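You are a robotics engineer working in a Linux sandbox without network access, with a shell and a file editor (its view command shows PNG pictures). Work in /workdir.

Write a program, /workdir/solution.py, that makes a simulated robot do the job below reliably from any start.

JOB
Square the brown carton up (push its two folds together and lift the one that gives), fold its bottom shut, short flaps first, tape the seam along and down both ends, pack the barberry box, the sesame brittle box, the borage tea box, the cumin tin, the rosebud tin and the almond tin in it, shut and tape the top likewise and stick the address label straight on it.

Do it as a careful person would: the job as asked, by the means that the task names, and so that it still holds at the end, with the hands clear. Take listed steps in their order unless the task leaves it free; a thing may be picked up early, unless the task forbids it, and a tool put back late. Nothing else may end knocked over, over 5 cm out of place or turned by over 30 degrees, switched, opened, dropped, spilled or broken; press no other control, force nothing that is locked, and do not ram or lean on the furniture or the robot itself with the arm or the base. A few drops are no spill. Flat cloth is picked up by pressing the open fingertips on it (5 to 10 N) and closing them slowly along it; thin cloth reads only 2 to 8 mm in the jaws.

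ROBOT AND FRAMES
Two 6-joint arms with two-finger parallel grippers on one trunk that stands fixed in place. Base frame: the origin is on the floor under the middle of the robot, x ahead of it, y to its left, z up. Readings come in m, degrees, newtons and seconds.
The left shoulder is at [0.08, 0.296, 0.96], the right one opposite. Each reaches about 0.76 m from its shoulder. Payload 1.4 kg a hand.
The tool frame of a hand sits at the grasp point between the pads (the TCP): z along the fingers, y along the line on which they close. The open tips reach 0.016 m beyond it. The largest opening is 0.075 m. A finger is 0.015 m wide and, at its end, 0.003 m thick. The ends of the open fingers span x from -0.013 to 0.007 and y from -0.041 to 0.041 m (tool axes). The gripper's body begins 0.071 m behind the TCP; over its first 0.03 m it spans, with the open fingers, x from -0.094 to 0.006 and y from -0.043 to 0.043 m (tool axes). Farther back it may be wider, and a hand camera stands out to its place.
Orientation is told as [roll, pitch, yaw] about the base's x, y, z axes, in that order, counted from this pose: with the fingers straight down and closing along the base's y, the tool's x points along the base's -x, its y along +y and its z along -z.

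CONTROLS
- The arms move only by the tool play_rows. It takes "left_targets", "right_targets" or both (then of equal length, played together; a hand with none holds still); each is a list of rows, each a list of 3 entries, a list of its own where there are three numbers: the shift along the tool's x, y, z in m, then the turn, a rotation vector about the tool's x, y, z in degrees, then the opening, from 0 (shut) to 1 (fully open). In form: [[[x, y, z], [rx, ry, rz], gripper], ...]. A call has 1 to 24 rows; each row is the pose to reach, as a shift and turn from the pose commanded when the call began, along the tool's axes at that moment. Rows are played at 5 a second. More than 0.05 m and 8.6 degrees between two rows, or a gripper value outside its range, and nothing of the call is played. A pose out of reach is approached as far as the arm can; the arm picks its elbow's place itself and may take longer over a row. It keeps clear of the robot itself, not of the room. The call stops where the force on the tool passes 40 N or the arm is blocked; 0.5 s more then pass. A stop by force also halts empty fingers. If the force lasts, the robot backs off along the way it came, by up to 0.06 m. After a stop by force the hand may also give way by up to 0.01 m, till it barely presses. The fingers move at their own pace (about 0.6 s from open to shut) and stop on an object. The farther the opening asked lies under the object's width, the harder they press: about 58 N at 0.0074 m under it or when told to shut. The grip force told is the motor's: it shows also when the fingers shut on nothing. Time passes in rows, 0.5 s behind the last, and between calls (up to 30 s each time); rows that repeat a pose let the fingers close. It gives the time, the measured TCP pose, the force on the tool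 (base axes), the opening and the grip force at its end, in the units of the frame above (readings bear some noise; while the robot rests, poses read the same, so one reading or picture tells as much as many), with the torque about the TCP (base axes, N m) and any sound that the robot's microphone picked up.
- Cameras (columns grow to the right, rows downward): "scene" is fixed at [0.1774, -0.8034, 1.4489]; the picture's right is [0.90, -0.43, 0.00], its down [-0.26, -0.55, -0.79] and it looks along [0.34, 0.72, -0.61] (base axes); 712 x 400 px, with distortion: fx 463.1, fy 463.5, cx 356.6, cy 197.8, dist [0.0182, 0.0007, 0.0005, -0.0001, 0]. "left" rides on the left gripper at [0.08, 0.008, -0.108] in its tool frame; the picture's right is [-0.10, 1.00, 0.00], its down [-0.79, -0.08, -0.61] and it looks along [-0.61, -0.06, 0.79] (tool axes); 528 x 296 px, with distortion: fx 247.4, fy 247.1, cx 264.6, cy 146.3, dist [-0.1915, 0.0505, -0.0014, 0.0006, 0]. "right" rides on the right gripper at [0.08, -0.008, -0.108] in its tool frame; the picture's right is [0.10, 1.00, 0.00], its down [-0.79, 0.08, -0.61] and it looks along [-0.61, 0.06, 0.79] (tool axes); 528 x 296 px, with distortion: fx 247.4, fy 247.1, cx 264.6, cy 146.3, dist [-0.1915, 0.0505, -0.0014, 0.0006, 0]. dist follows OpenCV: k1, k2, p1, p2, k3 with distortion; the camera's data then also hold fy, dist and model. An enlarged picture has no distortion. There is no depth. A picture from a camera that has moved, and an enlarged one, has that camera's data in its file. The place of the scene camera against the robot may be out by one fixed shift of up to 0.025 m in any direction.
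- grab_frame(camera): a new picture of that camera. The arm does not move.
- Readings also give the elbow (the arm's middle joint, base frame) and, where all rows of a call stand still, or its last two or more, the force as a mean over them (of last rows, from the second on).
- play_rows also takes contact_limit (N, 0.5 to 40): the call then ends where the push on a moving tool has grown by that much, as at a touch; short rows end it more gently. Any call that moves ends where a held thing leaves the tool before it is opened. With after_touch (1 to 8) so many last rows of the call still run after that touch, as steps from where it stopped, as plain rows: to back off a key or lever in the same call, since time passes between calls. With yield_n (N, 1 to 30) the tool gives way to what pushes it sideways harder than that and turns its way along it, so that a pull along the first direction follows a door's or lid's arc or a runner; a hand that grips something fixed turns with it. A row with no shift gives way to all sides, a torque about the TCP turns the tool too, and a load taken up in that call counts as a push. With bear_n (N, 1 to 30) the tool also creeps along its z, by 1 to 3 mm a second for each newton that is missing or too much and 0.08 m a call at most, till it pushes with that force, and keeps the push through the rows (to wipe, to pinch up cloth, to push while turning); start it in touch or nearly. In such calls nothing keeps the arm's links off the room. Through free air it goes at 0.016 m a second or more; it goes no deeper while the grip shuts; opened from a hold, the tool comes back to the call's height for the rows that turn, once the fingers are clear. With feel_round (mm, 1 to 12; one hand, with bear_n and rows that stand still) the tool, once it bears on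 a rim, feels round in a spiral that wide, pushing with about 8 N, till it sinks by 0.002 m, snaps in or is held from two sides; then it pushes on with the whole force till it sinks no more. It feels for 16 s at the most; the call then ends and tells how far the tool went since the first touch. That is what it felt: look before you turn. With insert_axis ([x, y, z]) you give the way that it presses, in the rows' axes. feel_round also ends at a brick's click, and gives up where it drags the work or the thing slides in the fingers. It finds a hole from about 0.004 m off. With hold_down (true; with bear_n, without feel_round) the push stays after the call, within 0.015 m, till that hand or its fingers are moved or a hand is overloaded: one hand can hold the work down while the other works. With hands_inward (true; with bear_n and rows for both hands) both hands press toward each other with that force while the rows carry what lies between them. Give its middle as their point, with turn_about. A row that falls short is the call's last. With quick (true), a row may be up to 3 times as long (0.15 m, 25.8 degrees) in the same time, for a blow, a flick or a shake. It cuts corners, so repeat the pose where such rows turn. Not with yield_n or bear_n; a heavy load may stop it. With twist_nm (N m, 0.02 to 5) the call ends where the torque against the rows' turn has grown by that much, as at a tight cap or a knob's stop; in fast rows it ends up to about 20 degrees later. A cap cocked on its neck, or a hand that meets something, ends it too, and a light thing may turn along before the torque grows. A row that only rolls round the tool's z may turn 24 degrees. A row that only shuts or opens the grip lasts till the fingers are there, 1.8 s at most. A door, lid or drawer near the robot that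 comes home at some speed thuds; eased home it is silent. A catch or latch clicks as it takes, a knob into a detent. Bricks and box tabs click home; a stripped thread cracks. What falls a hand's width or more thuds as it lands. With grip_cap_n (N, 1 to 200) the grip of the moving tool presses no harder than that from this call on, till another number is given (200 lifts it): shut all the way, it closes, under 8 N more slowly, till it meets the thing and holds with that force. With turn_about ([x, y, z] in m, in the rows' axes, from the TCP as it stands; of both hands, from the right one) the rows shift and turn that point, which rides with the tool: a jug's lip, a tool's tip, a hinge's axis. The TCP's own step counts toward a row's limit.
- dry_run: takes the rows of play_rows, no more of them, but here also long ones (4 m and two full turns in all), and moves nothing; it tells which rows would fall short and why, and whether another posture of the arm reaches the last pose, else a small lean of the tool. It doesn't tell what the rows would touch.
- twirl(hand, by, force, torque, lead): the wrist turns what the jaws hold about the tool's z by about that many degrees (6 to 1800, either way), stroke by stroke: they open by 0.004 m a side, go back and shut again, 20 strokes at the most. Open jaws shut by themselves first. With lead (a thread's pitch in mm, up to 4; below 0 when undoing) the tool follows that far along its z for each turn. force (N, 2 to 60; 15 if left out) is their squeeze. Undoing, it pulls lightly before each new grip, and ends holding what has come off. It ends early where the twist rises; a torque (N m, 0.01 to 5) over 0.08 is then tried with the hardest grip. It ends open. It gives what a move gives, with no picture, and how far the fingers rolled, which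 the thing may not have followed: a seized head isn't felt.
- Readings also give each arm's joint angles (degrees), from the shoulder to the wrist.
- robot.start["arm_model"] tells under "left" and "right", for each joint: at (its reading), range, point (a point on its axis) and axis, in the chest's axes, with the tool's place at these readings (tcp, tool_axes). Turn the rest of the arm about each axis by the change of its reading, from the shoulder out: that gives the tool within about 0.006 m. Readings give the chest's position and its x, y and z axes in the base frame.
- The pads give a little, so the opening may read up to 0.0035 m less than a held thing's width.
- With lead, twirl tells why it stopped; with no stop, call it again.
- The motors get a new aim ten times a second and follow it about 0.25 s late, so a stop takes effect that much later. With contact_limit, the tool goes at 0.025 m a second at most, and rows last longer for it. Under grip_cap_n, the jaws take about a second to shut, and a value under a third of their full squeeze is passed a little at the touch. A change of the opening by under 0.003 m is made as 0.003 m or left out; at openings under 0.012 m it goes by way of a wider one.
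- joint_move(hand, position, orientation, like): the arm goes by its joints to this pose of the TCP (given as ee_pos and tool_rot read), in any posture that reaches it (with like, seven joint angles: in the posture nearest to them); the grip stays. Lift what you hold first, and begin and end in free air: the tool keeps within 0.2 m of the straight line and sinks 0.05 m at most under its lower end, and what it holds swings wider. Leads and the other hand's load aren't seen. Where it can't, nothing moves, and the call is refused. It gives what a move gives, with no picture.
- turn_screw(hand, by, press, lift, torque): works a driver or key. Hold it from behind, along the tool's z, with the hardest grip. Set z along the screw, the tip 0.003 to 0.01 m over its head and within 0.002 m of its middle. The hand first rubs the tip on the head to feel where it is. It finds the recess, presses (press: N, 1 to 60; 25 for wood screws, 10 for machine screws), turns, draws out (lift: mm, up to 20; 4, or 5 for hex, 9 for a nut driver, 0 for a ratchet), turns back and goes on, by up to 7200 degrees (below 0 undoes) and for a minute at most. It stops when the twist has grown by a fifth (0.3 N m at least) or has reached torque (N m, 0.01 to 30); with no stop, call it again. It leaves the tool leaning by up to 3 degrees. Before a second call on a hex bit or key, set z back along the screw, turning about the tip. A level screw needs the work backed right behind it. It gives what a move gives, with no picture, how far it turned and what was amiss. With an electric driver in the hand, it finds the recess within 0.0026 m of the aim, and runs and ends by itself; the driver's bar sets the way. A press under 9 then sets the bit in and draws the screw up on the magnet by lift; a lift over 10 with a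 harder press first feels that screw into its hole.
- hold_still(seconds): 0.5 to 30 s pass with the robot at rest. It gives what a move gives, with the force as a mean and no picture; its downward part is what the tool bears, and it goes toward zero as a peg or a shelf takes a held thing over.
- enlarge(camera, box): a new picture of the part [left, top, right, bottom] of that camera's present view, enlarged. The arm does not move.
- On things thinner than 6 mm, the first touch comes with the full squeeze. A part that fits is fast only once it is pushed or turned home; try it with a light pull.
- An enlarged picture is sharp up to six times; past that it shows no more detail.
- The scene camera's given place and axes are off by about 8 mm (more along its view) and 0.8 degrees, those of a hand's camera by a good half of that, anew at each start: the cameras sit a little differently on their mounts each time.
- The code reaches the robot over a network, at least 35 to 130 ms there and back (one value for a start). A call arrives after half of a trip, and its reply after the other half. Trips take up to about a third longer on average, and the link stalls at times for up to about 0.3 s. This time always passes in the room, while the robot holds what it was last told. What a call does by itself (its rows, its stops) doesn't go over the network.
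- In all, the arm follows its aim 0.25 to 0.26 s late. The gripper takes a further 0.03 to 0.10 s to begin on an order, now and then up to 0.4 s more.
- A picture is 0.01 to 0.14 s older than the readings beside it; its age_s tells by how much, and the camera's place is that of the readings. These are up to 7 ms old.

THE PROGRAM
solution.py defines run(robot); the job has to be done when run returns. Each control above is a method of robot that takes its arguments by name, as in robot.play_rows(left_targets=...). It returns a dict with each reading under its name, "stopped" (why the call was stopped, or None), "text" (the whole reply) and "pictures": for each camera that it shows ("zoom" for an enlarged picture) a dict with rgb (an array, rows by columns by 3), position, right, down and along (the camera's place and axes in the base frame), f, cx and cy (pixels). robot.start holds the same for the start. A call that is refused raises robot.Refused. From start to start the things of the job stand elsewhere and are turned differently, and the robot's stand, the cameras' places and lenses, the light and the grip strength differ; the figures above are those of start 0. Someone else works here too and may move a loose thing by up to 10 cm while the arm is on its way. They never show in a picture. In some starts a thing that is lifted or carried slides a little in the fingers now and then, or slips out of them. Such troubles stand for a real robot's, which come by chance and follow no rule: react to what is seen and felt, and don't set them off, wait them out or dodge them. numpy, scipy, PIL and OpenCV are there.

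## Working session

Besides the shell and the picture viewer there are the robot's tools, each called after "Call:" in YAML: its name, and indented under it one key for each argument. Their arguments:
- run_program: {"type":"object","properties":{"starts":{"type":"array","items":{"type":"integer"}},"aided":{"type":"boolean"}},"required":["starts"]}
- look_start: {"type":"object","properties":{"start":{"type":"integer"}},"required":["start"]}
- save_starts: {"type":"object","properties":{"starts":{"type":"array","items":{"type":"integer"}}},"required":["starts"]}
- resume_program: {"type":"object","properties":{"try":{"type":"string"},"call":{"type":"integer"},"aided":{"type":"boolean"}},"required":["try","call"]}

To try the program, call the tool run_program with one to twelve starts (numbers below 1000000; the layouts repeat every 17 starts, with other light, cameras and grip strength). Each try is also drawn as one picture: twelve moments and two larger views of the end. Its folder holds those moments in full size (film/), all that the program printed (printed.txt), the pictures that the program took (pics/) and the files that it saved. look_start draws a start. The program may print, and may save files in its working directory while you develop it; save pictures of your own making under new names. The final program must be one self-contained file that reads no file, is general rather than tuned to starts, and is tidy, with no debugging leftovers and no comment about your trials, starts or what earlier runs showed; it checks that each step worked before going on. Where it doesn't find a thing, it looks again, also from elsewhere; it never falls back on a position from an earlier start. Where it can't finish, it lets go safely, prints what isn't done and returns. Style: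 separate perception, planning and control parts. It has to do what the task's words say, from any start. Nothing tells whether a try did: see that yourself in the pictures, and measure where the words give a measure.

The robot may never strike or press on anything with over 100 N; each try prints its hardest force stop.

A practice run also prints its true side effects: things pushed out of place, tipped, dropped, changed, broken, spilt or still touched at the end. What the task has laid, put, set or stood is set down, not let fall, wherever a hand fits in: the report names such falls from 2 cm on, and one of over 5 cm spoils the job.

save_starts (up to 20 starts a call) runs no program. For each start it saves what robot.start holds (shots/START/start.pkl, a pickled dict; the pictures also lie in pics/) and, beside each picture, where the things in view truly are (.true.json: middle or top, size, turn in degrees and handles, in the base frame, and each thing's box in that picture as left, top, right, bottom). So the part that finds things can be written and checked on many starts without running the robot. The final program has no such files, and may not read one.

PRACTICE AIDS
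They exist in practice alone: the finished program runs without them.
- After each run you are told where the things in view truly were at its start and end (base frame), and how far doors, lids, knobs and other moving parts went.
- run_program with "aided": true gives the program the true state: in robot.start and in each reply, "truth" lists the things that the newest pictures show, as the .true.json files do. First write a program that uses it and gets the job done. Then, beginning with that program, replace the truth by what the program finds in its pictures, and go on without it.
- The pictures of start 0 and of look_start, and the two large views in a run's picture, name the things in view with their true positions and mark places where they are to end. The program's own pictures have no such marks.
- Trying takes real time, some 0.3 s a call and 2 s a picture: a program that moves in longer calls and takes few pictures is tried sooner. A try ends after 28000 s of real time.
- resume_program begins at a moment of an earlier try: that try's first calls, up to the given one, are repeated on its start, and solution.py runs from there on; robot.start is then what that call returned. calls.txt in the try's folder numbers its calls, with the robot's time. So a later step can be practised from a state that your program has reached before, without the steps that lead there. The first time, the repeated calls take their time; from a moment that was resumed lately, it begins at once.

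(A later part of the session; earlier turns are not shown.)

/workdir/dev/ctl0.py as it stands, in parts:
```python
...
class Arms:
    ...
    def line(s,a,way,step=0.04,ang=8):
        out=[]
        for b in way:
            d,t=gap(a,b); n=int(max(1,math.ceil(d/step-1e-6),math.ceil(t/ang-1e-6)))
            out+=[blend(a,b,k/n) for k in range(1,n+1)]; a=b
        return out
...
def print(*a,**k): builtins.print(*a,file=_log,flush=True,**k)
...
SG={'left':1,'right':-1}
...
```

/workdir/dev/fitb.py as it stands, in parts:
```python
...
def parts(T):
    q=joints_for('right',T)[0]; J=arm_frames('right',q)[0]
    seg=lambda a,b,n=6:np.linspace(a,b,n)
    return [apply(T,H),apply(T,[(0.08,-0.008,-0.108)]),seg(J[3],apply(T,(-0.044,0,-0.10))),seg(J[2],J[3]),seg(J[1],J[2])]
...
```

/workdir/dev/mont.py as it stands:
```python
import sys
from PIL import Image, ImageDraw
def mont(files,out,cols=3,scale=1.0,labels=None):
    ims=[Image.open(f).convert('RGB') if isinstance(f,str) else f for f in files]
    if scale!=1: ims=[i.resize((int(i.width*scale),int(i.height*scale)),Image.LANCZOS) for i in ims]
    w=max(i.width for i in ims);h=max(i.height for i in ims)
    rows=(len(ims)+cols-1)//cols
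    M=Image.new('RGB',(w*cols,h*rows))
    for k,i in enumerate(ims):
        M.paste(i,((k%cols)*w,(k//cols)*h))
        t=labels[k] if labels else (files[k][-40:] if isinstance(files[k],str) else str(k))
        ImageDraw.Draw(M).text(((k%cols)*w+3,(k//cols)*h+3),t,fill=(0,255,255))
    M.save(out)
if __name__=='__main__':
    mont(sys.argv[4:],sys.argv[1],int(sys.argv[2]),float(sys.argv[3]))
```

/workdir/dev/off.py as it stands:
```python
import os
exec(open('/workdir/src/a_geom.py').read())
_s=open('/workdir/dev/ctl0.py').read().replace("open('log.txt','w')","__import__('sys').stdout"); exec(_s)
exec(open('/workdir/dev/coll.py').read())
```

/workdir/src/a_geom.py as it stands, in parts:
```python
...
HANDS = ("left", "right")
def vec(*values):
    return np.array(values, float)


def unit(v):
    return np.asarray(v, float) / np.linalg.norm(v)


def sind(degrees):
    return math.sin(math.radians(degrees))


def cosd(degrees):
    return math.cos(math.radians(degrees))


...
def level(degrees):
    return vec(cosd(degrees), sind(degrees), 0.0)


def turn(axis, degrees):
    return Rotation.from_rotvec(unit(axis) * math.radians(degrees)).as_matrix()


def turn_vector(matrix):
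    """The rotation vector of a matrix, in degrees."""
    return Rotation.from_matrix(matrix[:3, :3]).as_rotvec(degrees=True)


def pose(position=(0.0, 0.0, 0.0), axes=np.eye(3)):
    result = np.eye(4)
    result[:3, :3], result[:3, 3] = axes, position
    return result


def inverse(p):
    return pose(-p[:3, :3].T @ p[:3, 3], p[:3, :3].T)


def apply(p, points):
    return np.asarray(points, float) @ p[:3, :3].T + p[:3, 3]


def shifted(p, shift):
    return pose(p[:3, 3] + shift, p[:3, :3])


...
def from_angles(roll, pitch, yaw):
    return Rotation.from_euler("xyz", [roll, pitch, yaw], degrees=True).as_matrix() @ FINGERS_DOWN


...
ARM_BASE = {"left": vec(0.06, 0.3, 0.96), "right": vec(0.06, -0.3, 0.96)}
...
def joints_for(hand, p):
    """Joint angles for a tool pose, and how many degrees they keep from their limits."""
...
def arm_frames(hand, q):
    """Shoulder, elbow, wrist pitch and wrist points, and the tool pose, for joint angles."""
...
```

```bash
cd /workdir && cat > dev/cal0.py <<'E'
exec(open('/workdir/dev/off.py').read())
import sys
GOODS={'barberry box':('red',(.084,.05,.036)),'sesame brittle box':('yellow',(.09,.048,.03)),'borage tea box':('purple',(.072,.046,.04)),'cumin tin':('green',(.05,.05,.038)),'rosebud tin':('pink',(.052,.052,.04)),'almond tin':('blue',(.054,.054,.04))}
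def verts(n):
    s=np.array(GOODS[n][1])/2
    if 'box' in n: return np.array([(a,b,c) for a in(-1,1) for b in(-1,1) for c in(-1,1)])*s
    return np.array([(cosd(a),sind(a),c) for a in range(0,360,15) for c in(-1,1)])*s
def campose(p): return pose(p['position'],Rotation.from_matrix(np.column_stack([p['right'],p['down'],p['along']])).as_matrix())
def proj(p,C,P):
    d=(np.atleast_2d(P)-C[:3,3])@C[:3,:3]; x=d[:,0]/d[:,2]; y=d[:,1]/d[:,2]; k=p.get('dist',np.zeros(5)); r=x*x+y*y; s=1+k[0]*r+k[1]*r*r
    return np.c_[p['cx']+p['f']*(x*s+2*k[2]*x*y+k[3]*(r+2*x*x)),p['cy']+p.get('fy',p['f'])*(y*s+k[2]*(r+2*y*y)+2*k[3]*x*y)]
def lc(rgb): 
    a=np.log(rgb.astype(np.float32)+4); return np.stack([a[...,0]-a[...,1],a[...,2]-a[...,1],a.mean(-1)],-1)
def white(p,C):
    L=lc(cv2.GaussianBlur(p['rgb'],(0,0),1)); H,W=L.shape[:2]
    g=np.array([(x,y,.74) for x in np.arange(.33,.65,.01) for y in np.arange(-.55,.5,.01)]); g=g[(g-C[:3,3])@C[:3,2]>.05]; uv=proj(p,C,g).round().astype(int); ok=(uv[:,0]>=0)&(uv[:,0]<W)&(uv[:,1]>=0)&(uv[:,1]<H)
    return L[uv[ok,1],uv[ok,0]]
if __name__=='__main__':
  for run in sys.argv[1:]:
    D=pickle.load(open(f'runs/{run}/cal.pkl','rb')); T={}
    for d in D: T.update({t['name']:t for t in d[3]})
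    S=np.vstack([white(d[1],campose(d[1])) for d in D if d[0]=='left']); S=S[S[:,2]>np.percentile(S[:,2],60)]; w=np.median(S,0); print(w)
    im=np.zeros((500,500,3),np.uint8)
    for d in D[1:27]:
        L=(lc(cv2.GaussianBlur(d[1]['rgb'],(0,0),0.8))-w).reshape(-1,3); m=L[:,2]>-1.6
        ij=np.clip((L[m,:2]*170+250).astype(int),0,499); im[ij[:,1],ij[:,0]]=np.clip(d[1]['rgb'].reshape(-1,3)[m].astype(int)*1.5,0,255)
    for k in np.arange(-1,1.1,.5): cv2.line(im,(int(250+170*k),0),(int(250+170*k),499),(90,90,90)); cv2.line(im,(0,int(250+170*k)),(499,int(250+170*k)),(90,90,90))
    cv2.imwrite(f'view/{run}.png',im[:,:,::-1])
E
python3 dev/cal0.py 061_start13 061_start3 && python3 dev/mont.py view/a.png 2 1 view/061_start13.png view/061_start3.png
```

```text
[ 0.0556 -0.1681  5.0108]
[ 0.0815 -0.1991  4.7905]
```

View /workdir/view/a.png

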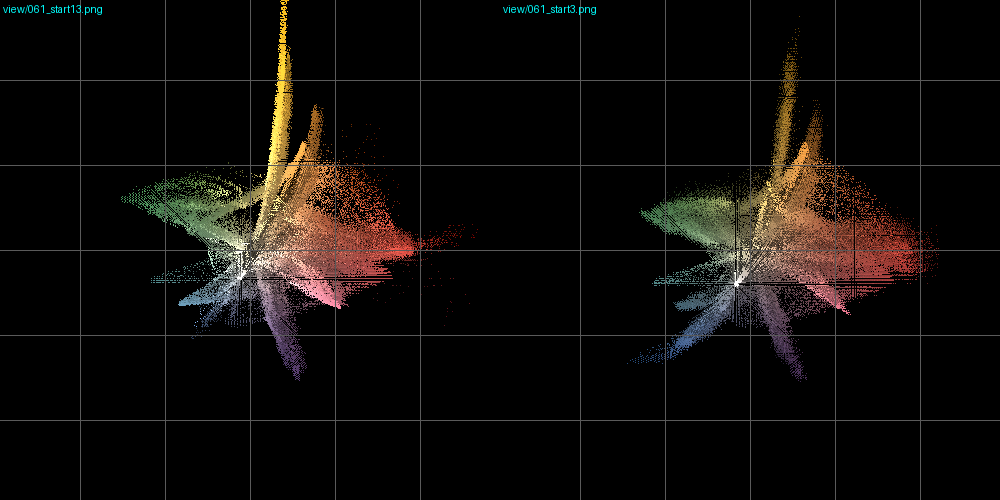

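```bash
cd /workdir && cat > dev/see0.py <<'E'
# colour: (hue from, hue to, least saturation, most saturation), counted from the table's colour
COLOURS = {
    "red": (-14, 16, 0.55, 9), "pink": (17, 48, 0.28, 0.9), "purple": (54, 92, 0.33, 9), "blue": (108, 155, 0.38, 9),
    "green": (172, 245, 0.2, 9), "yellow": (-92, -70, 0.5, 9), "orange": (-70, -45, 0.52, 9), "brown": (-68, -32, 0.13, 0.45),
}


class View:
    def __init__(self, picture, white):
        self.rgb = picture["rgb"]
        self.height, self.width = self.rgb.shape[:2]
        self.focal = vec(picture["f"], picture.get("fy", picture["f"]))
        self.middle = vec(picture["cx"], picture["cy"])
        self.lens = np.asarray(picture.get("dist", np.zeros(5)), float)
        axes = np.column_stack([picture["right"], picture["down"], picture["along"]])
        self.told = pose(picture["position"], Rotation.from_matrix(axes).as_matrix())
        self.place = self.told
        self.screens = []
        self.light = cv2.GaussianBlur((self.rgb.astype(np.float32) + 4) / white.astype(np.float32), (0, 0), 0.7)
        red, green, blue = np.moveaxis(np.log(self.light), 2, 0)
        self.hue = np.degrees(np.arctan2(blue - green, red - green))
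        self.saturation = np.hypot(blue - green, red - green)
        self.masks = {}

    def mask(self, colour):
        if colour not in self.masks:
            low, high, least, most = COLOURS[colour]
            self.masks[colour] = (((self.hue - low) % 360 < high - low) & (self.saturation > least) & (self.saturation < most)
                                  & (self.light.max(2) > 0.17)).astype(np.float32)
        return self.masks[colour]

    def local(self, points, place=None):
        place = self.place if place is None else place
        return (np.atleast_2d(points) - place[:3, 3]) @ place[:3, :3]

    def project(self, points, place=None):
        local = self.local(points, place)
        x, y = local[:, :2].T / np.maximum(local[:, 2], 0.005)
        k1, k2, p1, p2 = self.lens[:4]
        r = x * x + y * y
        scale = 1 + k1 * r + k2 * r * r
        bent = np.column_stack([x * scale + 2 * p1 * x * y + p2 * (r + 2 * x * x), y * scale + p1 * (r + 2 * y * y) + 2 * p2 * x * y])
        return bent * self.focal + self.middle

    def rays(self, pixels):
        flat = (np.atleast_2d(pixels).astype(float) - self.middle) / self.focal
        flat = cv2.undistortPoints(flat[:, None], np.eye(3), self.lens)[:, 0]
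        return np.column_stack([flat, np.ones(len(flat))]) @ self.place[:3, :3].T

    def on_level(self, pixels, z):
        rays = self.rays(pixels)
        return self.place[:3, 3] + rays * ((z - self.place[2, 3]) / np.minimum(rays[:, 2:], -1e-3))

    def within(self, pixels, border=0):
        return np.all((pixels >= border) & (pixels <= vec(self.width, self.height) - 1 - border), axis=1)

    def hull(self, corners):
        local = self.local(corners)
        flat = local[:, :2] / np.maximum(local[:, 2:], 0.005)
        order = cv2.convexHull(flat.astype(np.float32), returnPoints=False)[:, 0]
        return order, flat[order]


def depth_inside(polygon, points):
    """How far points lie inside a convex polygon."""
    edges = np.roll(polygon, -1, 0) - polygon
    normals = edges[:, ::-1] * vec(-1, 1) / (np.linalg.norm(edges, axis=1, keepdims=True) + 1e-12)
    return np.min(points @ normals.T - np.sum(polygon * normals, axis=1), axis=1)


def sample(image, pixels):
    pixels = pixels.astype(np.float32)
    return cv2.remap(image, pixels[..., 0], pixels[..., 1], cv2.INTER_LINEAR, borderMode=cv2.BORDER_REPLICATE)


def outline(view, corners, parts, reach, spacing=4):
    """Rows (corner, corner, share, normal x, normal y, offset, found) along the outline of a body of convex parts."""
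    hulls = [view.hull(corners[index]) for index, _ in parts]
    depths = [view.local(corners[index])[:, 2] for index, _ in parts]
    screens = [(view.hull(s)[1], view.local(s)[:, 2].min()) for s in view.screens]
    rows = [np.zeros((0, 7))]
    for k, ((index, colour), (order, flat)) in enumerate(zip(parts, hulls)):
        if colour is None or depths[k].min() < 0.02 or len(order) < 3:
            continue
        lengths = np.linalg.norm(np.roll(flat, -1, 0) - flat, axis=1) * view.focal[0]
        ends = np.cumsum(lengths)
        marks = np.arange(spacing / 2, ends[-1], max(spacing, ends[-1] / 150))
        edge = np.searchsorted(ends, marks)
        share = 1 - (ends[edge] - marks) / lengths[edge]
        a, b = index[order[edge]], index[np.roll(order, -1)[edge]]
        points = corners[a] + (corners[b] - corners[a]) * share[:, None]
        pixels = view.project(points)
        along = view.project(points + (corners[b] - corners[a]) * 1e-3) - pixels
        normals = along[:, ::-1] * vec(1, -1) / (np.linalg.norm(along, axis=1, keepdims=True) + 1e-12)
        local = view.local(points)
        at = local[:, :2] / local[:, 2:]
        keep = view.within(pixels, 4)
        for j, (_, other) in enumerate(hulls):
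            if j != k and len(other) > 2:
                covered = depth_inside(other, at + normals * 2.5 / view.focal[0]) > 0
                keep &= ~(covered & ((parts[j][1] == colour) | (local[:, 2] > depths[j].mean())))
        for other, depth in screens:
            if len(other) > 2:
                keep &= (depth_inside(other, at) < -4 / view.focal[0]) | (local[:, 2] < depth)
        if keep.any():
            offset, found = find_edges(view, colour, pixels[keep], normals[keep], reach)
            rows.append(np.column_stack([a[keep], b[keep], share[keep], normals[keep], offset, found]))
    return np.vstack(rows)


def find_edges(view, colour, pixels, normals, reach):
    steps = np.arange(-reach - 4, reach + 5)
    lines = pixels[:, None] + normals[:, None] * steps[:, None]
    score = ndimage.correlate1d(sample(view.mask(colour), lines), vec(1, 1, 1, 0, -1, -1, -1) / 3, axis=1)[:, 4:-4]
    best = np.argmax(score - 0.25 * np.abs(steps[4:-4]) / reach, axis=1)
    row = np.arange(len(best))
    light = sample(view.light, lines)
    hue = sum(COLOURS[colour][:2]) / 2
    tint = (light[..., 0] - light[..., 1]) * cosd(hue) + (light[..., 2] - light[..., 1]) * sind(hue)
    near = tint[row[:, None], best[:, None] + np.arange(1, 8)]
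    fall = np.maximum(near[:, :-1] - near[:, 1:], 0) ** 2 + 1e-9
    offset = best - reach + fall @ np.arange(-2.5, 3) / fall.sum(1)
    target = pixels + normals * offset[:, None]
    return np.sum(target * normals, axis=1), (score[row, best] > 0.6) & view.within(target, 3)


def misses(view, corners, rows, place=None):
    a, b = corners[rows[:, 0].astype(int)], corners[rows[:, 1].astype(int)]
    return np.sum(view.project(a + (b - a) * rows[:, 2:3], place) * rows[:, 3:5], axis=1) - rows[:, 5]


def block(low, high):
    return np.array([(x, y, z) for x in (low[0], high[0]) for y in (low[1], high[1]) for z in (low[2], high[2])], float)


def hand_parts(opening):
    """Convex parts of a hand, in the tool frame."""
    profile = [(-8, 2, 16), (6, 2, 16), (-40, 16, -24), (-62, 22, -39), (-95, 23, -50), (6, 23, -45), (-95, 23, -62), (6, 23, -62)]
    fingers = [np.array([(x, side * (opening * 500 + y * outer), z) for x, y, z in profile for outer in (0, 1)]) / 1000 for side in (-1, 1)]
    return fingers + [block((-0.095, -0.043, -0.085), (0.008, 0.043, -0.06))]
E
cat > dev/cal1.py <<'E'
__name__='x'; exec(open('/workdir/dev/cal0.py').read()); exec(open('/workdir/dev/see0.py').read())
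def load(run):
    D=pickle.load(open(f'runs/{run}/cal.pkl','rb')); T={}
    for d in D: T.update({t['name']:t for t in d[3]})
    W={}
    for c in('left','right','scene'):
        S=np.vstack([white(d[1],campose(d[1])) for d in D if d[0]==c]); S=S[S[:,2]>np.percentile(S[:,2],60)]; a,b,m=np.median(S,0); g=m-(a+b)/3; W[c]=np.exp([g+a,g,g+b])
    V=[]
    for c,p,r,t in D:
        v=View(p,W[c]); v.cam=c; v.r=r; V.append(v)
        if c!='scene': v.tool=pose(r[c+'_ee_pos'],from_angles(*r[c+'_tool_rot'])); v.q=joints_for(c,v.tool)[0]; v.mount=inverse(v.tool)@v.told
    return V,T
def setplace(v,P):
    v.place=P
    if v.cam!='scene': v.screens=[apply(P@inverse(v.mount),s) for s in hand_parts(0.075)]
def scenemodel(T):
    C=[];parts=[];n=0
    for g,(col,s) in GOODS.items():
        c=apply(pose(T[g]['centre'],turn(Z,T[g]['yaw'])),verts(g)); parts.append((np.arange(n,n+len(c)),col)); C.append(c); n+=len(c)
    t=T['brown carton']; u=level(t['yaw']+180); F=pose(t['centre'],np.column_stack([u,np.cross(u,Z),Z]))
    c=apply(F,np.array([(a,b,z) for a,z in((.11,0),(.11,.007),(-.26,.004),(-.26,.011)) for b in(-.125,.125)])); parts.append((np.arange(n,n+8),'brown')); C.append(c)
    return np.vstack(C),parts
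def small(x): return pose(x[:3]/1000,Rotation.from_rotvec(x[3:],degrees=True).as_matrix())
def draw(v,C,R):
    im=cv2.resize(v.rgb,None,fx=1.5,fy=1.5); a,b=C[R[:,0].astype(int)],C[R[:,1].astype(int)]; uv=v.project(a+(b-a)*R[:,2:3]); e=misses(v,C,R)
    for p,r,m in zip(uv,R,e): cv2.circle(im,tuple((p*1.5+.25).round().astype(int)),1,(0,255,0) if r[6] and abs(m)<1.5 else (255,0,255),-1)
    return im
if 1:
  out={}
  for run in sys.argv[1:]:
    V,T=load(run); C,parts=scenemodel(T); ims=[]; O=[]
    for v in V:
        if v.cam=='scene': continue
        # coarse: rotate to maximise colour overlap
        cen=np.array([C[i].mean(0) for i,_ in parts[:6]]); best=(-1,None); M=[cv2.GaussianBlur(v.mask(c),(0,0),5) for _,c in parts[:6]]
        for x in np.mgrid[-8:9:2,-8:9:2,-6:7:3].reshape(3,-1).T:
            P=v.told@small(np.r_[0,0,0,x]); uv=v.project(cen,P); s=sum(sample(m,p[None,None])[0,0] for m,p,w in zip(M,uv,v.within(uv)) if w)-0.001*x@x
            if s>best[0]: best=(s,x)
        x=np.r_[0,0,0,best[1]].astype(float)
        for reach in(16,10,6,4,3):
            setplace(v,v.told@small(x)); R=outline(v,C,parts,reach); G=R[R[:,6]>0]
            s=optimize.least_squares(lambda x:np.r_[misses(v,C,G,v.told@small(x))/3,x/vec(15,15,15,6,6,6)],x,loss='soft_l1',f_scale=reach/18); x=s.x
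        setplace(v,v.told@small(x)); e=misses(v,C,G); sd=np.sqrt(np.diag(np.linalg.inv(s.jac.T@s.jac)))
        E=inverse(v.tool)@v.place@inverse(v.mount)
        O.append((v.cam,v.q,v.tool,v.mount,v.place,len(G)/max(1,len(R)),sd)); ims.append(draw(v,C,R))
        if len(sys.argv)==2: print(v.cam[0],v.q.round(),len(G),len(R),np.median(abs(e)).round(2),(E[:3,3]*1000).round(1),turn_vector(E).round(1),sd[:3].max().round(1))
    pickle.dump(O,open(f'/tmp/{run}.pkl','wb'))
    ims=[ims[i] for i in(0,1,6,30)]; cv2.imwrite('view/a.png',np.vstack([np.hstack(ims[k:k+2]) for k in(0,2)])[:,:,::-1])
E
time python3 dev/cal1.py 061_start13
```

```text
l [-20.  19.  73.  67.   7. -10.] 130 140 0.51 [  7.3 -12.8   1.7] [-0.1 -1.3 -2.3] 17.9
l [-38. -10. 125.  30.  15.   3.] 116 125 0.34 [-1.3 -9.8  3.3] [-0.3 -0.4 -2.3] 7.9
l [-56.  11. 119.  78.  71. -19.] 239 270 0.47 [13.3 -4.9  5.5] [ 1.5  0.2 -5. ] 5.5
l [-52.  13. 134.   9.  75.  20.] 127 138 0.46 [ 8.1 -1.5  1.4] [ 1.  -0.8 -3.2] 7.0
l [-57. -36. 160. -18.  47.  84.] 89 89 0.38 [0.9 5.2 8.8] [ 0.5  0.  -1.9] 28.4
l [-56.   8. 167. -63.  53.  55.] 53 57 0.2 [-0.6  7.   7.5] [ 1.5 -0.5 -1.5] 13.4
l [  2.   2. 137.   0.   2.  61.] 216 277 0.53 [ 5.  -1.7  0.4] [-1.1 -0.9 -1.8] 2.3
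l [-37.  12. 103.  18.  30. 105.] 98 150 1.14 [ 1.1  8.6 -0.2] [ 0.4  0.7 -0.8] 20.9
l [ -7. -15. 108.  69. -17.  87.] 127 127 0.6 [ 4.6 -2.2  4.4] [-1.4 -0.4 -1.4] 15.2
l [-27. -54. 146.  33.  10.  64.] 37 240 1.07 [ 54.9   8.5 -39.2] [-4.   7.3  2.5] 19.4
l [ 23. -36. 159.  22. -51.  95.] 128 144 0.26 [ 2.9 -4.   3.3] [-1.5 -0.1 -0.8] 4.3
l [ 25.  27.  99.  44. -62.  91.] 46 191 0.41 [-1.1 45.3 18.3] [7.4 6.5 0.1] 14.0
l [ -5.  44.  56.  76. -41. 108.] 107 110 0.4 [-7.3 -5.3 -6.1] [-2.4  2.1  0.5] 11.0
l [ 32.   4. 125.  77. -78.  21.] 152 181 0.64 [8.2 1.3 3.8] [ 0.6 -0.1  0.8] 7.7
l [ 14.  -5. 152.  -3. -76. -32.] 108 131 0.35 [10.2 -8.2  2.9] [ 0.2 -0.4 -0.5] 7.5
l [-25. -40. 156.  -3. -24. -63.] 108 132 1.09 [ 4.3 -6.2 -0.8] [ 1.   0.7 -1.8] 20.2
l [-53.   6. 133. -13.  11. -93.] 47 57 0.58 [ 4.7 -4.8  1.2] [ 0.7  1.3 -1.6] 15.8
l [-23.  25. 103.  12. -44. -87.] 36 36 0.22 [6.8 2.4 8.4] [ 1.5  0.5 -0.8] 25.2
l [  2. -10. 121.  55. -56. -66.] 111 122 0.32 [17.5 -2.3 19.7] [ 0.7 -1.7 -0.2] 17.2
l [  25.   39.  106.    1.  -79. -110.] 135 169 0.37 [12.5 -1.8  3.3] [-0.5  0.5 -0.7] 5.1
l [  21.   13.  165.  -72.  -70. -108.] 61 82 0.5 [11.2 -0.  -3.4] [ 0.9  1.6 -0.2] 8.0
l [ -59.   22.  100.   56.   25. -104.] 159 191 0.87 [ 10.9 -10.5   7. ] [ 0.1  0.3 -3.1] 6.3
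l [-60.  54.  45.  78.  40. -98.] 131 165 0.71 [  7.2 -11.    8.7] [-0.6  1.3 -2.7] 9.0
l [  4.  51.  69.  75. -66. -61.] 109 137 0.54 [ -6.4 -10.7  24.4] [-1.   0.7 -2.1] 10.0
l [-51.  56.  46.  56.  66.  99.] 197 207 0.68 [16.7 -9.7  0.2] [-1.2 -0.8 -4.5] 12.2
l [ 29.  15. 165. -65. -65. 109.] 134 256 1.11 [-28.1 -15.1 -13.3] [-7.5  2.6 11.7] 6.0
r [11. 13. 89. 69. 41. 20.] 164 175 0.94 [ 2.5  3.2 -0.3] [ 0.5 -3.3 -1.5] 13.7
r [-22.  16. 126.  69.  71.  54.] 197 207 0.82 [ 0.4 -5.8 -0.2] [ 0.2 -1.8 -3.1] 10.6
r [ 26.   6. 121.  14.  45.  75.] 201 216 0.6 [3.6 4.2 2.4] [-1.1 -1.8 -1.9] 6.2
r [ -9. -26. 160.  -2.  45.  81.] 53 53 0.25 [-2.9  5.1 -5.1] [-1.4  0.  -1.6] 14.9
r [-21.   7. 166. -60.  77.  83.] 59 60 0.78 [ -9.5 -14.2   7.4] [-2.4  0.5 -3.7] 26.2
r [  7.  45. 104. -38.  79.  93.] 57 70 0.61 [  3.2 -29.4 -11.3] [-4.6 -0.3 -3.4] 17.8
r [ 42.   3. 160. -59.  -4.  99.] 30 37 0.26 [ 0.4 17.2 -3.7] [-1.4 -0.9  2.1] 23.9
r [ 48.  17. 124.  -5. -27.  86.] 0 0 nan [ 0. -0. -0.] [0. 0. 0.] 15.0
r [ 50. -23. 132.  36. -16.  40.] 173 206 0.71 [ 2.6 14.3 -8.9] [-0.2 -3.7  1.2] 8.9
r [ 39.   7. 127.  -3.  -1.  -6.] 149 195 0.81 [ 6.2 -1.5  2.6] [-0.3 -4.6  1.4] 15.3
r [ 17. -36. 155.   5.   5. -45.] 162 186 0.6 [-11.6  -5.2  -1.9] [ 2.  -2.1  0.1] 10.5
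r [ 32.  -0. 119.  37. -26. -96.] 34 71 0.49 [ -2.1 -15.4  -0.3] [-0.5  0.1  0.9] 36.5
r [  46.  -30.  156.   -4.  -28. -110.] 101 107 0.68 [  4.3 -12.3  -5.2] [0.8 0.4 2.1] 16.5
r [ 60.  -1. 163. -45. -79. -70.] 38 38 1.62 [-2.3 -6.5 -0.7] [ 1.1 -0.3  2.3] 17.3
r [  42.   30.  112.  -21.  -31. -106.] 30 36 0.53 [  9.8  -6.  -11.3] [0.7 0.1 1.7] 30.4
r [ 32.  22. 149. -59. -26. -83.] 37 37 0.56 [-2.8 -9.4  1.3] [-0.1  0.4  2. ] 41.6
r [  5.  19. 123.  -4.  54. -15.] 55 86 0.95 [-2.2 -1.  -7. ] [ 0.5 -1.3 -0.6] 29.6
r [ -9.  17. 156. -70.  62. -88.] 137 152 0.76 [-13.6  -4.9  -5.8] [ 2.6  0.1 -1.9] 8.0
r [-20. -25. 153.  -5.  59. -91.] 172 179 0.55 [-3.7 -0.6 -3.7] [ 2.  -0.6 -1.3] 5.4
r [  -6.   13.   96.   46.   39. -103.] 180 185 0.62 [-1.   3.5 -3. ] [ 2.8  0.5 -0.9] 7.6
r [ 14.  37.  50.  80.  24. -42.] 176 191 0.79 [-0.4  3.1 -3. ] [ 3.1 -1.9 -0.5] 9.2
r [ 52.  62.  30.  73. -16. -45.] 100 101 0.43 [-15.   -4.8   2.8] [ 0.4 -1.   0.2] 8.0
r [ 57.  50.  63.  38. -70. -77.] 26 26 0.15 [-3.8 -2.3 -2.3] [0.1 0.1 1.9] 26.5
r [ 51.  22. 104.  66. -46. -12.] 69 75 0.32 [-10.8  -3.4  -2.1] [ 0.5 -1.6  1.3] 17.3
r [ 54.  22.  73.  61. -13.  77.] 141 147 0.82 [-0.4 13.8 -4.3] [-1.4 -1.1  1.2] 11.4
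r [23. 46. 54. 63. 62. 64.] 202 218 0.77 [ 0.1 -2.7  2.8] [-0.4 -1.3 -1.7] 10.1
numpy/_core/fromnumeric.py:3860: RuntimeWarning: Mean of empty slice.
  return _methods._mean(a, axis=axis, dtype=dtype,
numpy/_core/_methods.py:144: RuntimeWarning: invalid value encountered in scalar divide
  ret = ret.dtype.type(ret / rcount)

real	0m7.270s
user	0m6.726s
sys	0m0.722s
```

View /workdir/view/a.png

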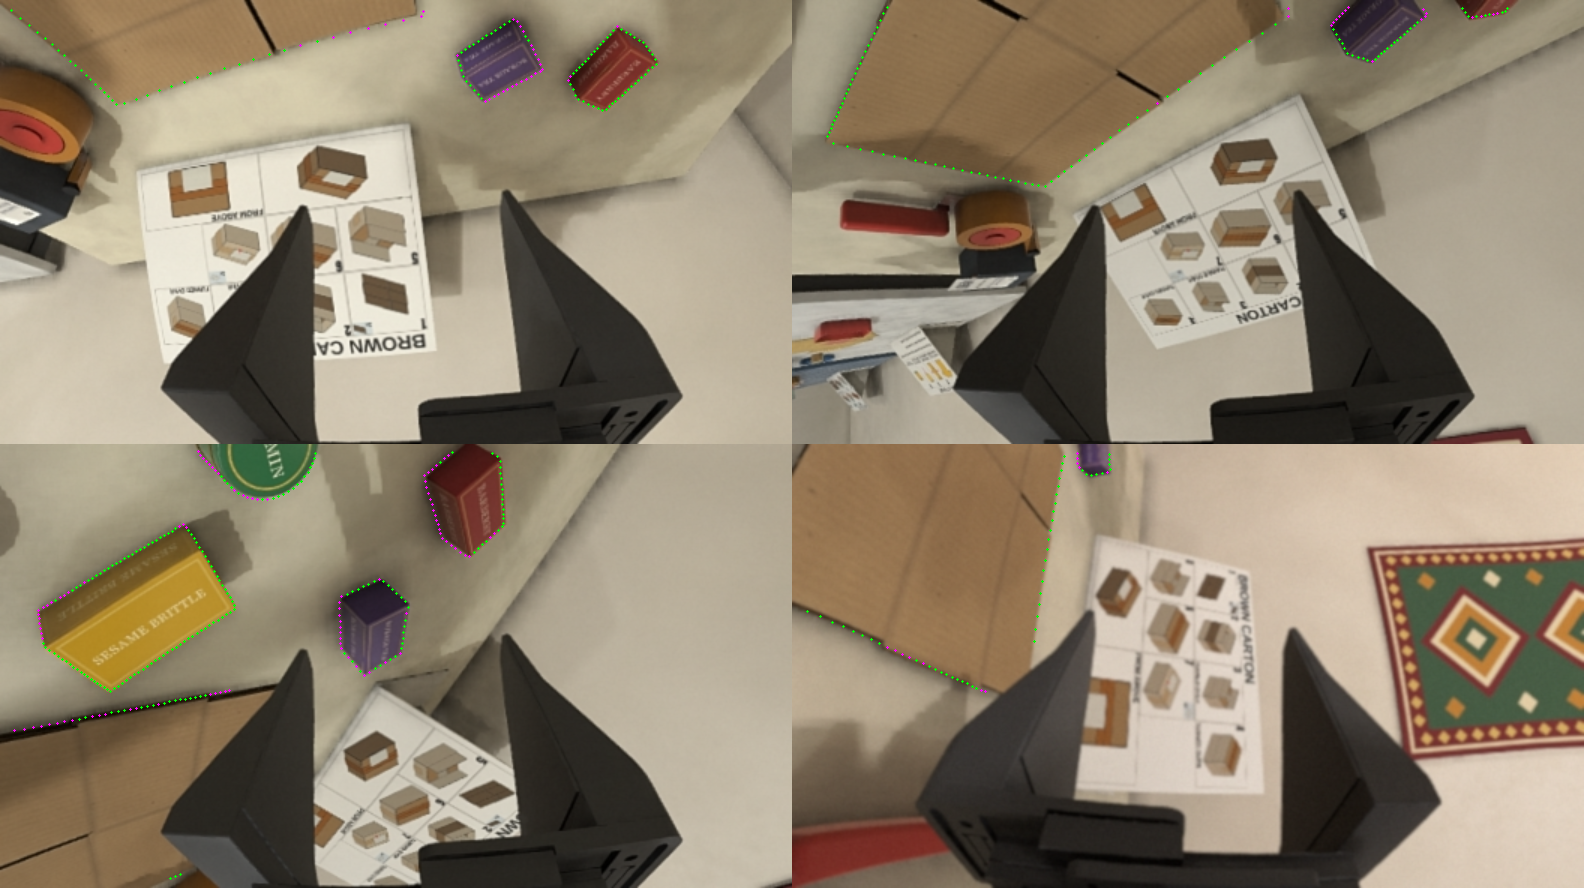

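```bash
cd /workdir && sed -i 's/^if 1:$/if "cal1" in sys.argv[0]:/' dev/cal1.py && cat > dev/cal2.py <<'E'
exec(open('/workdir/dev/cal1.py').read())
def gravity(h,q):
    p,T=arm_frames(h,q); sd=level(q[0]+90); lk=unit(p[3]-p[2]); ax=[Z,sd,sd,sd,-np.cross(sd,lk),T[:3,2]]; pv=[ARM_BASE[h],p[0],p[1],p[2],p[3],p[3]]
    M=[(1,1.0,(p[0]+p[1])/2),(2,0.9,(p[1]+p[2])/2),(3,0.45,p[3]),(4,0.4,p[3]+T[:3,2]*.02),(5,0.75,apply(T,(-.035,0,-.085)))]
    return np.array([sum(np.cross(c-pv[j],-9.81*m*Z)@ax[j] for k,m,c in M if k>=j) for j in range(6)])
def flat(x):
    F=pose((x[0],x[1],0.74),np.column_stack([level(x[2]),level(x[2]-90),Z])); L,S=x[3:5]; r=x[5]; e=x[6]
    B=[np.array([(a,b,z+dz) for a,z in pr for b in(-w,w) for dz in(0,.004)]) for pr,w in((((.11+e,0),(-.11,0)),L),(((-.11,0),(-.26-e,r)),S),(((.11+e,.004),(-.04,.004+r)),S),(((-.04,.004+r),(-.26-e,.004+r)),L))]
    return apply(F,np.vstack(B))
def world(w,T):
    C=[apply(pose(np.r_[w[3*i:3*i+2],0.74+GOODS[g][1][2]/2],turn(Z,w[3*i+2])),verts(g)*(1+w[25]/np.array(GOODS[g][1]))) for i,g in enumerate(GOODS)]+[flat(w[18:25])]
    return np.vstack(C)
def partsof():
    parts=[];n=0
    for g,(col,s) in GOODS.items(): k=len(verts(g)); parts.append((np.arange(n,n+k),col)); n+=k
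    return parts+[(np.arange(n+8*i,n+8*i+8),'brown') for i in range(4)]
NP=6+6+6+6+6+6
def truepose(v,a):
    dq=a[:6]+a[12:18]*v.tau+a[18:24]*np.tanh(v.tau/vec(1,.5,.5,.1,.1,.05))+a[24:30]*v.dir
    T=arm_frames(v.cam,v.q+dq)[1]; b=ARM_BASE[v.cam]
    return pose(b)@small(a[30:36])@pose(-b)@T
def camera(v,a): return truepose(v,a)@v.mount@small(a[6:12])
def solve(run,sig,free=1e-3):
    V,T=load(run); V=[v for v in V if v.cam!='scene']; parts=partsof()
    w0=np.r_[np.concatenate([np.r_[T[g]['centre'][:2],T[g]['yaw']] for g in GOODS]),T['brown carton']['centre'][:2],T['brown carton']['yaw']+180,.125,.122,.004,0,0]
    ws=np.r_[np.tile([free,free,free*1000],7),.005,.005,.004,.004,.002]
    for h in HANDS:
        prev=vec(SG[h]*50,-20,110,60,0,0)
        for v in V:
            if v.cam==h: v.tau=gravity(h,v.q); v.dir=np.tanh((v.q-prev)/2); prev=v.q
    act=np.flatnonzero(sig>0); n=len(act)
    def unpack(x):
        A={}
        for i,h in enumerate(HANDS): A[h]=np.zeros(NP); A[h][act]=x[i*n:i*n+n]*sig[act]
        return A,w0+x[2*n:]*ws
    x=np.zeros(2*n+len(w0))
    O=pickle.load(open(f'/tmp/{run}.pkl','rb'))
    def r0(x):
        A,w=unpack(x); out=[x]
        for v,o in zip(V,O):
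            if o[5]>.75: E=inverse(o[4])@camera(v,A[v.cam]); out.append(np.r_[E[:3,3]*1000,turn_vector(E)]/o[6]*2)
        return np.concatenate(out)
    x=optimize.least_squares(r0,x,loss='soft_l1',max_nfev=8).x
    for reach in(10,5,3,3):
        A,w=unpack(x); C=world(w,T); RS=[]
        for v in V: setplace(v,camera(v,A[v.cam])); R=outline(v,C,parts,reach); RS.append(R[R[:,6]>0])
        def res(x):
            A,w=unpack(x); C=world(w,T)
            return np.concatenate([misses(v,C,R,camera(v,A[v.cam])) for v,R in zip(V,RS)])
        for it in range(2):
            e=res(x); J=np.column_stack([(res(x+d)-e)/.01 for d in np.eye(len(x))*.01]); W=1/(1+(e/(reach/3))**2)/9
            Hs=J.T@(J*W[:,None])+np.eye(len(x)); x=x-np.linalg.solve(Hs,J.T@(W*e)+x)
    e=res(x); A,w=unpack(x); sd=np.sqrt(np.diag(np.linalg.inv(Hs)))
    print(run,len(e),'median',np.median(abs(e)).round(3),'rms',np.sqrt(np.mean(np.minimum(e*e,9))).round(3),'dims',w[21:])
    for i,h in enumerate(HANDS):
        s=np.zeros(NP); s[act]=sd[i*n:i*n+n]*sig[act]
        for k,nm in enumerate(('offs','mount','flex','gsign','dir','base')):
            if sig[6*k:6*k+6].any(): print('  ',h,nm,A[h][6*k:6*k+6].round(2),'+-',s[6*k:6*k+6].round(2))
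    print('   obj',((w-w0)[:21].reshape(7,3)*vec(1000,1000,1)).round(1).tolist())
    return V,A,w,C,RS
if 'cal2' in sys.argv[0]:
  for run in sys.argv[2:]:
    on=[int(c) for c in sys.argv[1]]
    sig=np.r_[np.ones(6)*2*on[0],vec(4,4,4,.5,.5,.5)*on[1],vec(0,.2,.2,1,1,1)*on[2],vec(0,.5,.5,.5,.5,.5)*on[3],np.ones(6)*.5*on[4],vec(3,3,3,.5,.5,0)*on[5]]
    solve(run,sig)
E
python3 dev/cal1.py 061_start13 061_start3 2>/dev/null; (time python3 dev/cal2.py 110000 061_start13 061_start3 >/tmp/o1) 2>&1 | grep real & python3 dev/cal2.py 111111 061_start13 061_start3 >/tmp/o2; wait; cat /tmp/o1 /tmp/o2
```

```text
real	0m22.147s
061_start13 9776 median 0.931 rms 1.381 dims [ 0.1264  0.1245  0.0016 -0.0007 -0.003 ]
   left offs [ 0.34  0.05  0.63 -1.65 -0.47 -1.65] +- [0.05 0.08 0.09 0.07 0.03 0.47]
   left mount [-1.85 -5.86  0.91  0.2   0.08 -0.01] +- [1.11 0.35 0.3  0.06 0.29 0.37]
   right offs [ 0.65  0.13  0.13 -2.6  -0.81  0.94] +- [0.05 0.08 0.11 0.09 0.04 0.47]
   right mount [ 1.73  0.54  0.42 -0.38 -0.25 -0.16] +- [1.15 0.44 0.46 0.06 0.29 0.37]
   obj [[0.6, 0.4, 0.1], [1.4, 0.3, 0.5], [1.4, 1.6, -0.2], [1.0, 0.8, 0.0], [1.2, 0.7, 0.0], [0.2, 0.1, -0.0], [2.6, 0.8, 0.1]]
061_start3 10549 median 1.062 rms 1.559 dims [ 0.1274  0.1256  0.0017 -0.0009 -0.0028]
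   left offs [ 0.74  1.51 -1.89  4.91 -0.73 -1.37] +- [0.05 0.09 0.11 0.08 0.03 0.47]
   left mount [ 4.52 -2.5   1.15 -0.39  0.34 -0.02] +- [1.12 0.42 0.39 0.06 0.29 0.37]
   right offs [-1.06  0.17  0.24  0.31  2.15 -1.78] +- [0.04 0.08 0.1  0.08 0.04 0.47]
   right mount [-2.4  -2.54 -6.78 -0.08 -0.42 -0.36] +- [1.15 0.41 0.45 0.06 0.29 0.37]
   obj [[-1.9, 1.0, 0.4], [-1.0, 1.0, -0.0], [-1.2, 1.6, -0.1], [-3.3, 0.9, -0.1], [-1.0, 2.0, 0.0], [-1.3, -0.5, 0.0], [-3.3, -1.2, 0.3]]
061_start13 9707 median 0.665 rms 1.141 dims [ 0.1265  0.1241  0.0029 -0.0009 -0.0022]
   left offs [ 0.15 -0.61  0.45 -1.54 -0.55 -1.92] +- [0.13 0.28 0.5  0.11 0.03 0.47]
   left mount [-2.2  -7.21  2.37  0.14  0.04 -0.06] +- [1.12 0.49 0.49 0.06 0.29 0.37]
   left flex [0.   0.06 0.01 0.29 0.23 0.07] +- [0.   0.02 0.02 0.07 0.15 0.98]
   left gsign [0.   0.02 0.02 0.02 0.08 0.06] +- [0.   0.13 0.49 0.05 0.05 0.11]
   left dir [-0.12 -0.03 -0.01  0.01 -0.08  0.06] +- [0.02 0.03 0.02 0.02 0.03 0.04]
   left base [-4.17  0.83 -2.01  0.21 -0.57  0.  ] +- [0.79 1.04 0.97 0.11 0.11 0.  ]
   right offs [ 0.38  0.03  0.64 -3.49 -0.72  0.73] +- [0.14 0.58 0.52 0.15 0.06 0.48]
   right mount [ 0.55  0.28  2.19 -0.29 -0.1  -0.06] +- [1.15 0.6  0.62 0.08 0.29 0.37]
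   right flex [ 0.    0.06  0.    0.08 -0.46  0.  ] +- [0.   0.02 0.02 0.1  0.21 0.99]
   right gsign [0.   0.01 0.04 0.25 0.37 0.06] +- [0.   0.49 0.49 0.07 0.08 0.11]
   right dir [-0.09 -0.05 -0.01 -0.02 -0.07 -0.05] +- [0.02 0.03 0.02 0.02 0.03 0.05]
   right base [-7.7  -1.4  -0.1   0.12 -0.88  0.  ] +- [1.58 1.22 1.38 0.12 0.15 0.  ]
   obj [[-0.0, 0.6, 0.2], [0.2, -0.7, 0.3], [0.5, 1.1, -0.2], [0.2, -0.3, 0.0], [0.3, -0.3, 0.0], [-0.2, 0.0, 0.0], [0.4, -0.4, -0.2]]
061_start3 10961 median 0.653 rms 1.127 dims [ 0.1265  0.1244  0.0018 -0.0012 -0.0031]
   left offs [-0.11 -0.31 -0.3   4.46 -1.07 -1.87] +- [0.12 0.26 0.5  0.11 0.04 0.47]
   left mount [ 3.68 -0.86  0.01 -0.38  0.28 -0.07] +- [1.09 0.51 0.56 0.06 0.29 0.37]
   left flex [ 0.    0.04 -0.02  0.51  0.25 -0.14] +- [0.   0.02 0.02 0.06 0.15 0.98]
   left gsign [ 0.    0.4  -0.02 -0.01  0.16  0.04] +- [0.   0.12 0.49 0.05 0.05 0.11]
   left dir [-0.1  -0.03 -0.02  0.02 -0.05  0.07] +- [0.02 0.03 0.02 0.03 0.03 0.04]
   left base [15.01  5.21 -4.62  0.19 -0.48  0.  ] +- [0.82 1.09 1.01 0.1  0.12 0.  ]
   right offs [-0.76  0.81  0.06 -0.24  2.17 -1.72] +- [0.13 0.55 0.52 0.13 0.05 0.47]
   right mount [-2.41 -2.6  -3.5   0.04 -0.36 -0.31] +- [1.14 0.53 0.55 0.07 0.29 0.37]
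   right flex [ 0.   -0.    0.02  0.05  0.47 -0.08] +- [0.   0.02 0.02 0.07 0.2  0.99]
   right gsign [ 0.    0.05  0.01  0.34  0.03 -0.08] +- [0.   0.49 0.49 0.06 0.07 0.1 ]
   right dir [-0.04  0.01 -0.02 -0.05  0.04 -0.08] +- [0.02 0.02 0.02 0.02 0.03 0.04]
   right base [ 0.6  -3.41 -2.66  0.19 -0.91  0.  ] +- [1.46 1.2  1.17 0.1  0.14 0.  ]
   obj [[0.1, -0.5, 0.3], [-0.4, -0.1, -0.3], [-0.8, 0.4, 0.3], [-0.5, 0.2, -0.0], [-0.1, 0.5, 0.0], [0.2, -0.2, 0.1], [-0.2, -0.6, 0.4]]
```

```bash
cd /workdir && python3 - <<'E'
s=open('dev/cal2.py').read()
s=s.replace("NP=6+6+6+6+6+6","NP=42").replace("    T=arm_frames(v.cam,v.q+dq)[1]; b=ARM_BASE[v.cam]\n","    p,T=arm_frames(v.cam,v.q+dq); b=ARM_BASE[v.cam]; sd=level(v.q[0]+90)\n    T=shifted(T,(a[36]*unit(p[1]-p[0])+a[37]*unit(p[2]-p[1])+a[38]*unit(p[3]-p[2])+a[39]*sd+a[40]*level(v.q[0])+a[41]*np.cross(sd,unit(p[3]-p[2])))/1000)\n")
s=s.replace("'dir','base')","'dir','base','links')").replace("vec(3,3,3,.5,.5,0)*on[5]]","vec(20,20,20,.5*(on[5]>1),.5*(on[5]>1),0)*(on[5]>0),np.ones(6)*3*on[6]]").replace(",'+-',s[6*k:6*k+6].round(2)","")
s=s.replace("    print('   obj'","    print('   per part',[(int(np.sum(m)),np.median(e[m]).round(2),np.median(abs(e[m])).round(2)) for m in [np.isin(np.concatenate([R[:,0] for R in RS]),i) for i,_ in parts]].__repr__().replace('np.float64',''))\n    if 0: print('   obj'")
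open('dev/cal2.py','w').write(s)
E
python3 dev/cal2.py 1110010 061_start13 061_start3 >/tmp/o1 & python3 dev/cal2.py 1111121 061_start13 061_start3 >/tmp/o2; wait; cat /tmp/o1 /tmp/o2
```

```text
061_start13 9573 median 0.716 rms 1.21 dims [ 0.1267  0.124   0.0037 -0.0001 -0.0022]
   left offs [ 0.02 -0.92  0.48 -1.56 -0.52 -1.78]
   left mount [-2.   -7.13  2.43  0.18  0.05 -0.06]
   left flex [ 0.    0.06  0.02  0.28  0.29 -0.11]
   left base [-3.32  2.41  0.15  0.    0.    0.  ]
   right offs [ 0.21  0.27 -0.16 -3.44 -0.8   0.6 ]
   right mount [ 0.62 -0.31  2.91 -0.31 -0.19 -0.13]
   right flex [0.   0.04 0.07 0.25 0.04 0.43]
   right base [-10.19  -2.08   5.89   0.     0.     0.  ]
   per part [(416, (0.24), (0.57)), (869, (-0.26), (0.53)), (761, (0.75), (0.85)), (336, (0.2), (0.58)), (281, (-0.21), (0.72)), (67, (1.37), (1.4)), (1891, (-0.08), (0.76)), (1239, (-0.75), (1.25)), (1690, (0.46), (0.8)), (2023, (0.07), (0.51))]
061_start3 10835 median 0.737 rms 1.182 dims [ 0.1265  0.1243  0.0025 -0.0004 -0.0031]
   left offs [-0.23 -0.84  0.04  4.42 -1.03 -1.86]
   left mount [ 3.39  0.08 -1.03 -0.34  0.29 -0.05]
   left flex [0.   0.08 0.01 0.39 0.4  0.1 ]
   left base [18.68  6.36 -4.37  0.    0.    0.  ]
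   right offs [-0.76  0.03  0.14 -0.23  2.12 -1.78]
   right mount [-2.11 -3.36 -4.16 -0.07 -0.44 -0.4 ]
   right flex [ 0.    0.04  0.04  0.24  0.09 -0.28]
   right base [ 2.96 -2.91  2.11  0.    0.    0.  ]
   per part [(745, (-0.13), (0.63)), (601, (-0.32), (0.58)), (723, (0.34), (0.63)), (622, (-0.36), (0.78)), (267, (-0.2), (0.68)), (840, (0.75), (0.88)), (2179, (-0.04), (0.77)), (1190, (-0.6), (0.96)), (1887, (0.33), (0.89)), (1781, (0.19), (0.53))]
061_start13 9768 median 0.656 rms 1.131 dims [ 0.1263  0.1241  0.0027 -0.0012 -0.0023]
   left offs [-0.04  0.1   0.25 -1.86 -0.56 -1.88]
   left mount [-2.05 -7.12  2.56  0.16  0.03 -0.07]
   left flex [0.   0.03 0.01 0.41 0.37 0.04]
   left gsign [ 0.   -0.    0.01  0.04  0.07  0.07]
   left dir [-0.12 -0.    0.02  0.05 -0.06  0.09]
   left base [-4.74  1.97  1.06  0.23 -0.69  0.  ]
   left links [-1.51 -0.25  0.6  -0.03 -0.07  1.43]
   right offs [ 0.03  0.33  0.2  -3.5  -0.67  0.61]
   right mount [ 0.11  0.05  3.71 -0.24 -0.1  -0.05]
   right flex [ 0.    0.05  0.04  0.17 -0.05 -0.05]
   right gsign [0.   0.02 0.01 0.23 0.27 0.09]
   right dir [-0.11 -0.05 -0.   -0.03 -0.06 -0.05]
   right base [-13.6    1.12   0.09   0.21  -1.05   0.  ]
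   right links [-1.67 -0.24 -0.77 -1.1   1.78  0.9 ]
   per part [(452, (0.33), (0.47)), (862, (-0.23), (0.45)), (777, (0.66), (0.67)), (333, (0.22), (0.51)), (287, (-0.21), (0.49)), (64, (1.42), (1.42)), (1965, (-0.14), (0.73)), (1313, (-0.86), (1.22)), (1699, (0.56), (0.78)), (2016, (0.05), (0.44))]
061_start3 10904 median 0.633 rms 1.111 dims [ 0.1264  0.1242  0.0023 -0.0012 -0.0031]
   left offs [-0.19 -1.24  0.23  4.55 -1.08 -1.83]
   left mount [ 3.87 -0.69 -0.03 -0.39  0.26 -0.09]
   left flex [ 0.    0.09 -0.03  0.57  0.24 -0.15]
   left gsign [ 0.    0.4   0.02 -0.01  0.17  0.02]
   left dir [-0.11 -0.04 -0.02 -0.   -0.06  0.04]
   left base [15.72  6.05 -6.47  0.09 -0.51  0.  ]
   left links [1.16 0.29 0.67 0.23 1.47 0.15]
   right offs [-0.81  0.75  0.12 -0.13  2.18 -1.74]
   right mount [-2.26 -2.67 -3.42  0.02 -0.37 -0.33]
   right flex [ 0.   -0.    0.01  0.04  0.5  -0.09]
   right gsign [ 0.    0.05  0.01  0.3   0.02 -0.09]
   right dir [-0.05  0.01 -0.03 -0.05  0.03 -0.08]
   right base [ 0.14 -2.35 -3.49  0.16 -0.95  0.  ]
   right links [-0.43 -0.97 -0.89 -0.39  1.65 -0.17]
   per part [(756, (-0.15), (0.48)), (611, (-0.26), (0.43)), (738, (0.27), (0.49)), (619, (-0.36), (0.66)), (270, (-0.17), (0.52)), (847, (0.69), (0.77)), (2192, (-0.05), (0.7)), (1189, (-0.76), (0.99)), (1897, (0.4), (0.82)), (1785, (0.07), (0.36))]
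```

```bash
cd /workdir && cat > dev/cal3.py <<'E'
exec(open('/workdir/dev/cal2.py').read())
sig=np.r_[np.ones(6)*2,vec(4,4,4,.5,.5,.5),vec(0,.2,.2,1,1,1),vec(0,.5,.5,.5,.5,.5),np.ones(6)*.5,vec(20,20,20,.5,.5,0),np.zeros(6)]
V,A,w,C,RS=solve('061_start3',sig); parts=partsof(); ims=[]
def crop(v,R,c,hw=40,k=5):
    x0,y0=int(np.clip(c[0]-hw,0,527-2*hw)),int(np.clip(c[1]-hw,0,295-2*hw)); im=cv2.resize(v.rgb[y0:y0+2*hw,x0:x0+2*hw],None,fx=k,fy=k,interpolation=cv2.INTER_CUBIC); im=np.clip(im*1.4,0,255).astype(np.uint8)
    a,b=C[R[:,0].astype(int)],C[R[:,1].astype(int)]; uv=v.project(a+(b-a)*R[:,2:3]); e=misses(v,C,R)
    for p,r,m in zip(uv,R,e):
        cv2.circle(im,tuple(((p-(x0,y0)+.5)*k).round().astype(int)),2,(0,255,0),-1); cv2.circle(im,tuple(((p-m*r[3:5]-(x0,y0)+.5)*k).round().astype(int)),1,(255,0,255),-1)
    return im
for j in (0,2,3,5):
    n=[np.isin(R[:,0],parts[j][0]).sum() for R in RS]; i=int(np.argmax(n)); ims.append(crop(V[i],RS[i],V[i].project(C[parts[j][0]].mean(0))[0]))
for idx in (parts[6][0][0],parts[6][0][2],parts[7][0][4],parts[7][0][6]):
    n=[(v.within(v.project(C[idx]),25)[0]*np.sum(np.linalg.norm(v.project(C[R[:,0].astype(int)]+(C[R[:,1].astype(int)]-C[R[:,0].astype(int)])*R[:,2:3])-v.project(C[idx]),axis=1)<40)/v.local(C[idx])[0,2] if len(R) else 0) for v,R in zip(V,RS)]; i=int(np.argmax(n)); ims.append(crop(V[i],RS[i],V[i].project(C[idx])[0]))
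cv2.imwrite('view/a.png',np.vstack([np.hstack(ims[k:k+4]) for k in(0,4)])[:,:,::-1])
E
python3 dev/cal3.py >/dev/null
```

```text
(no output)
```

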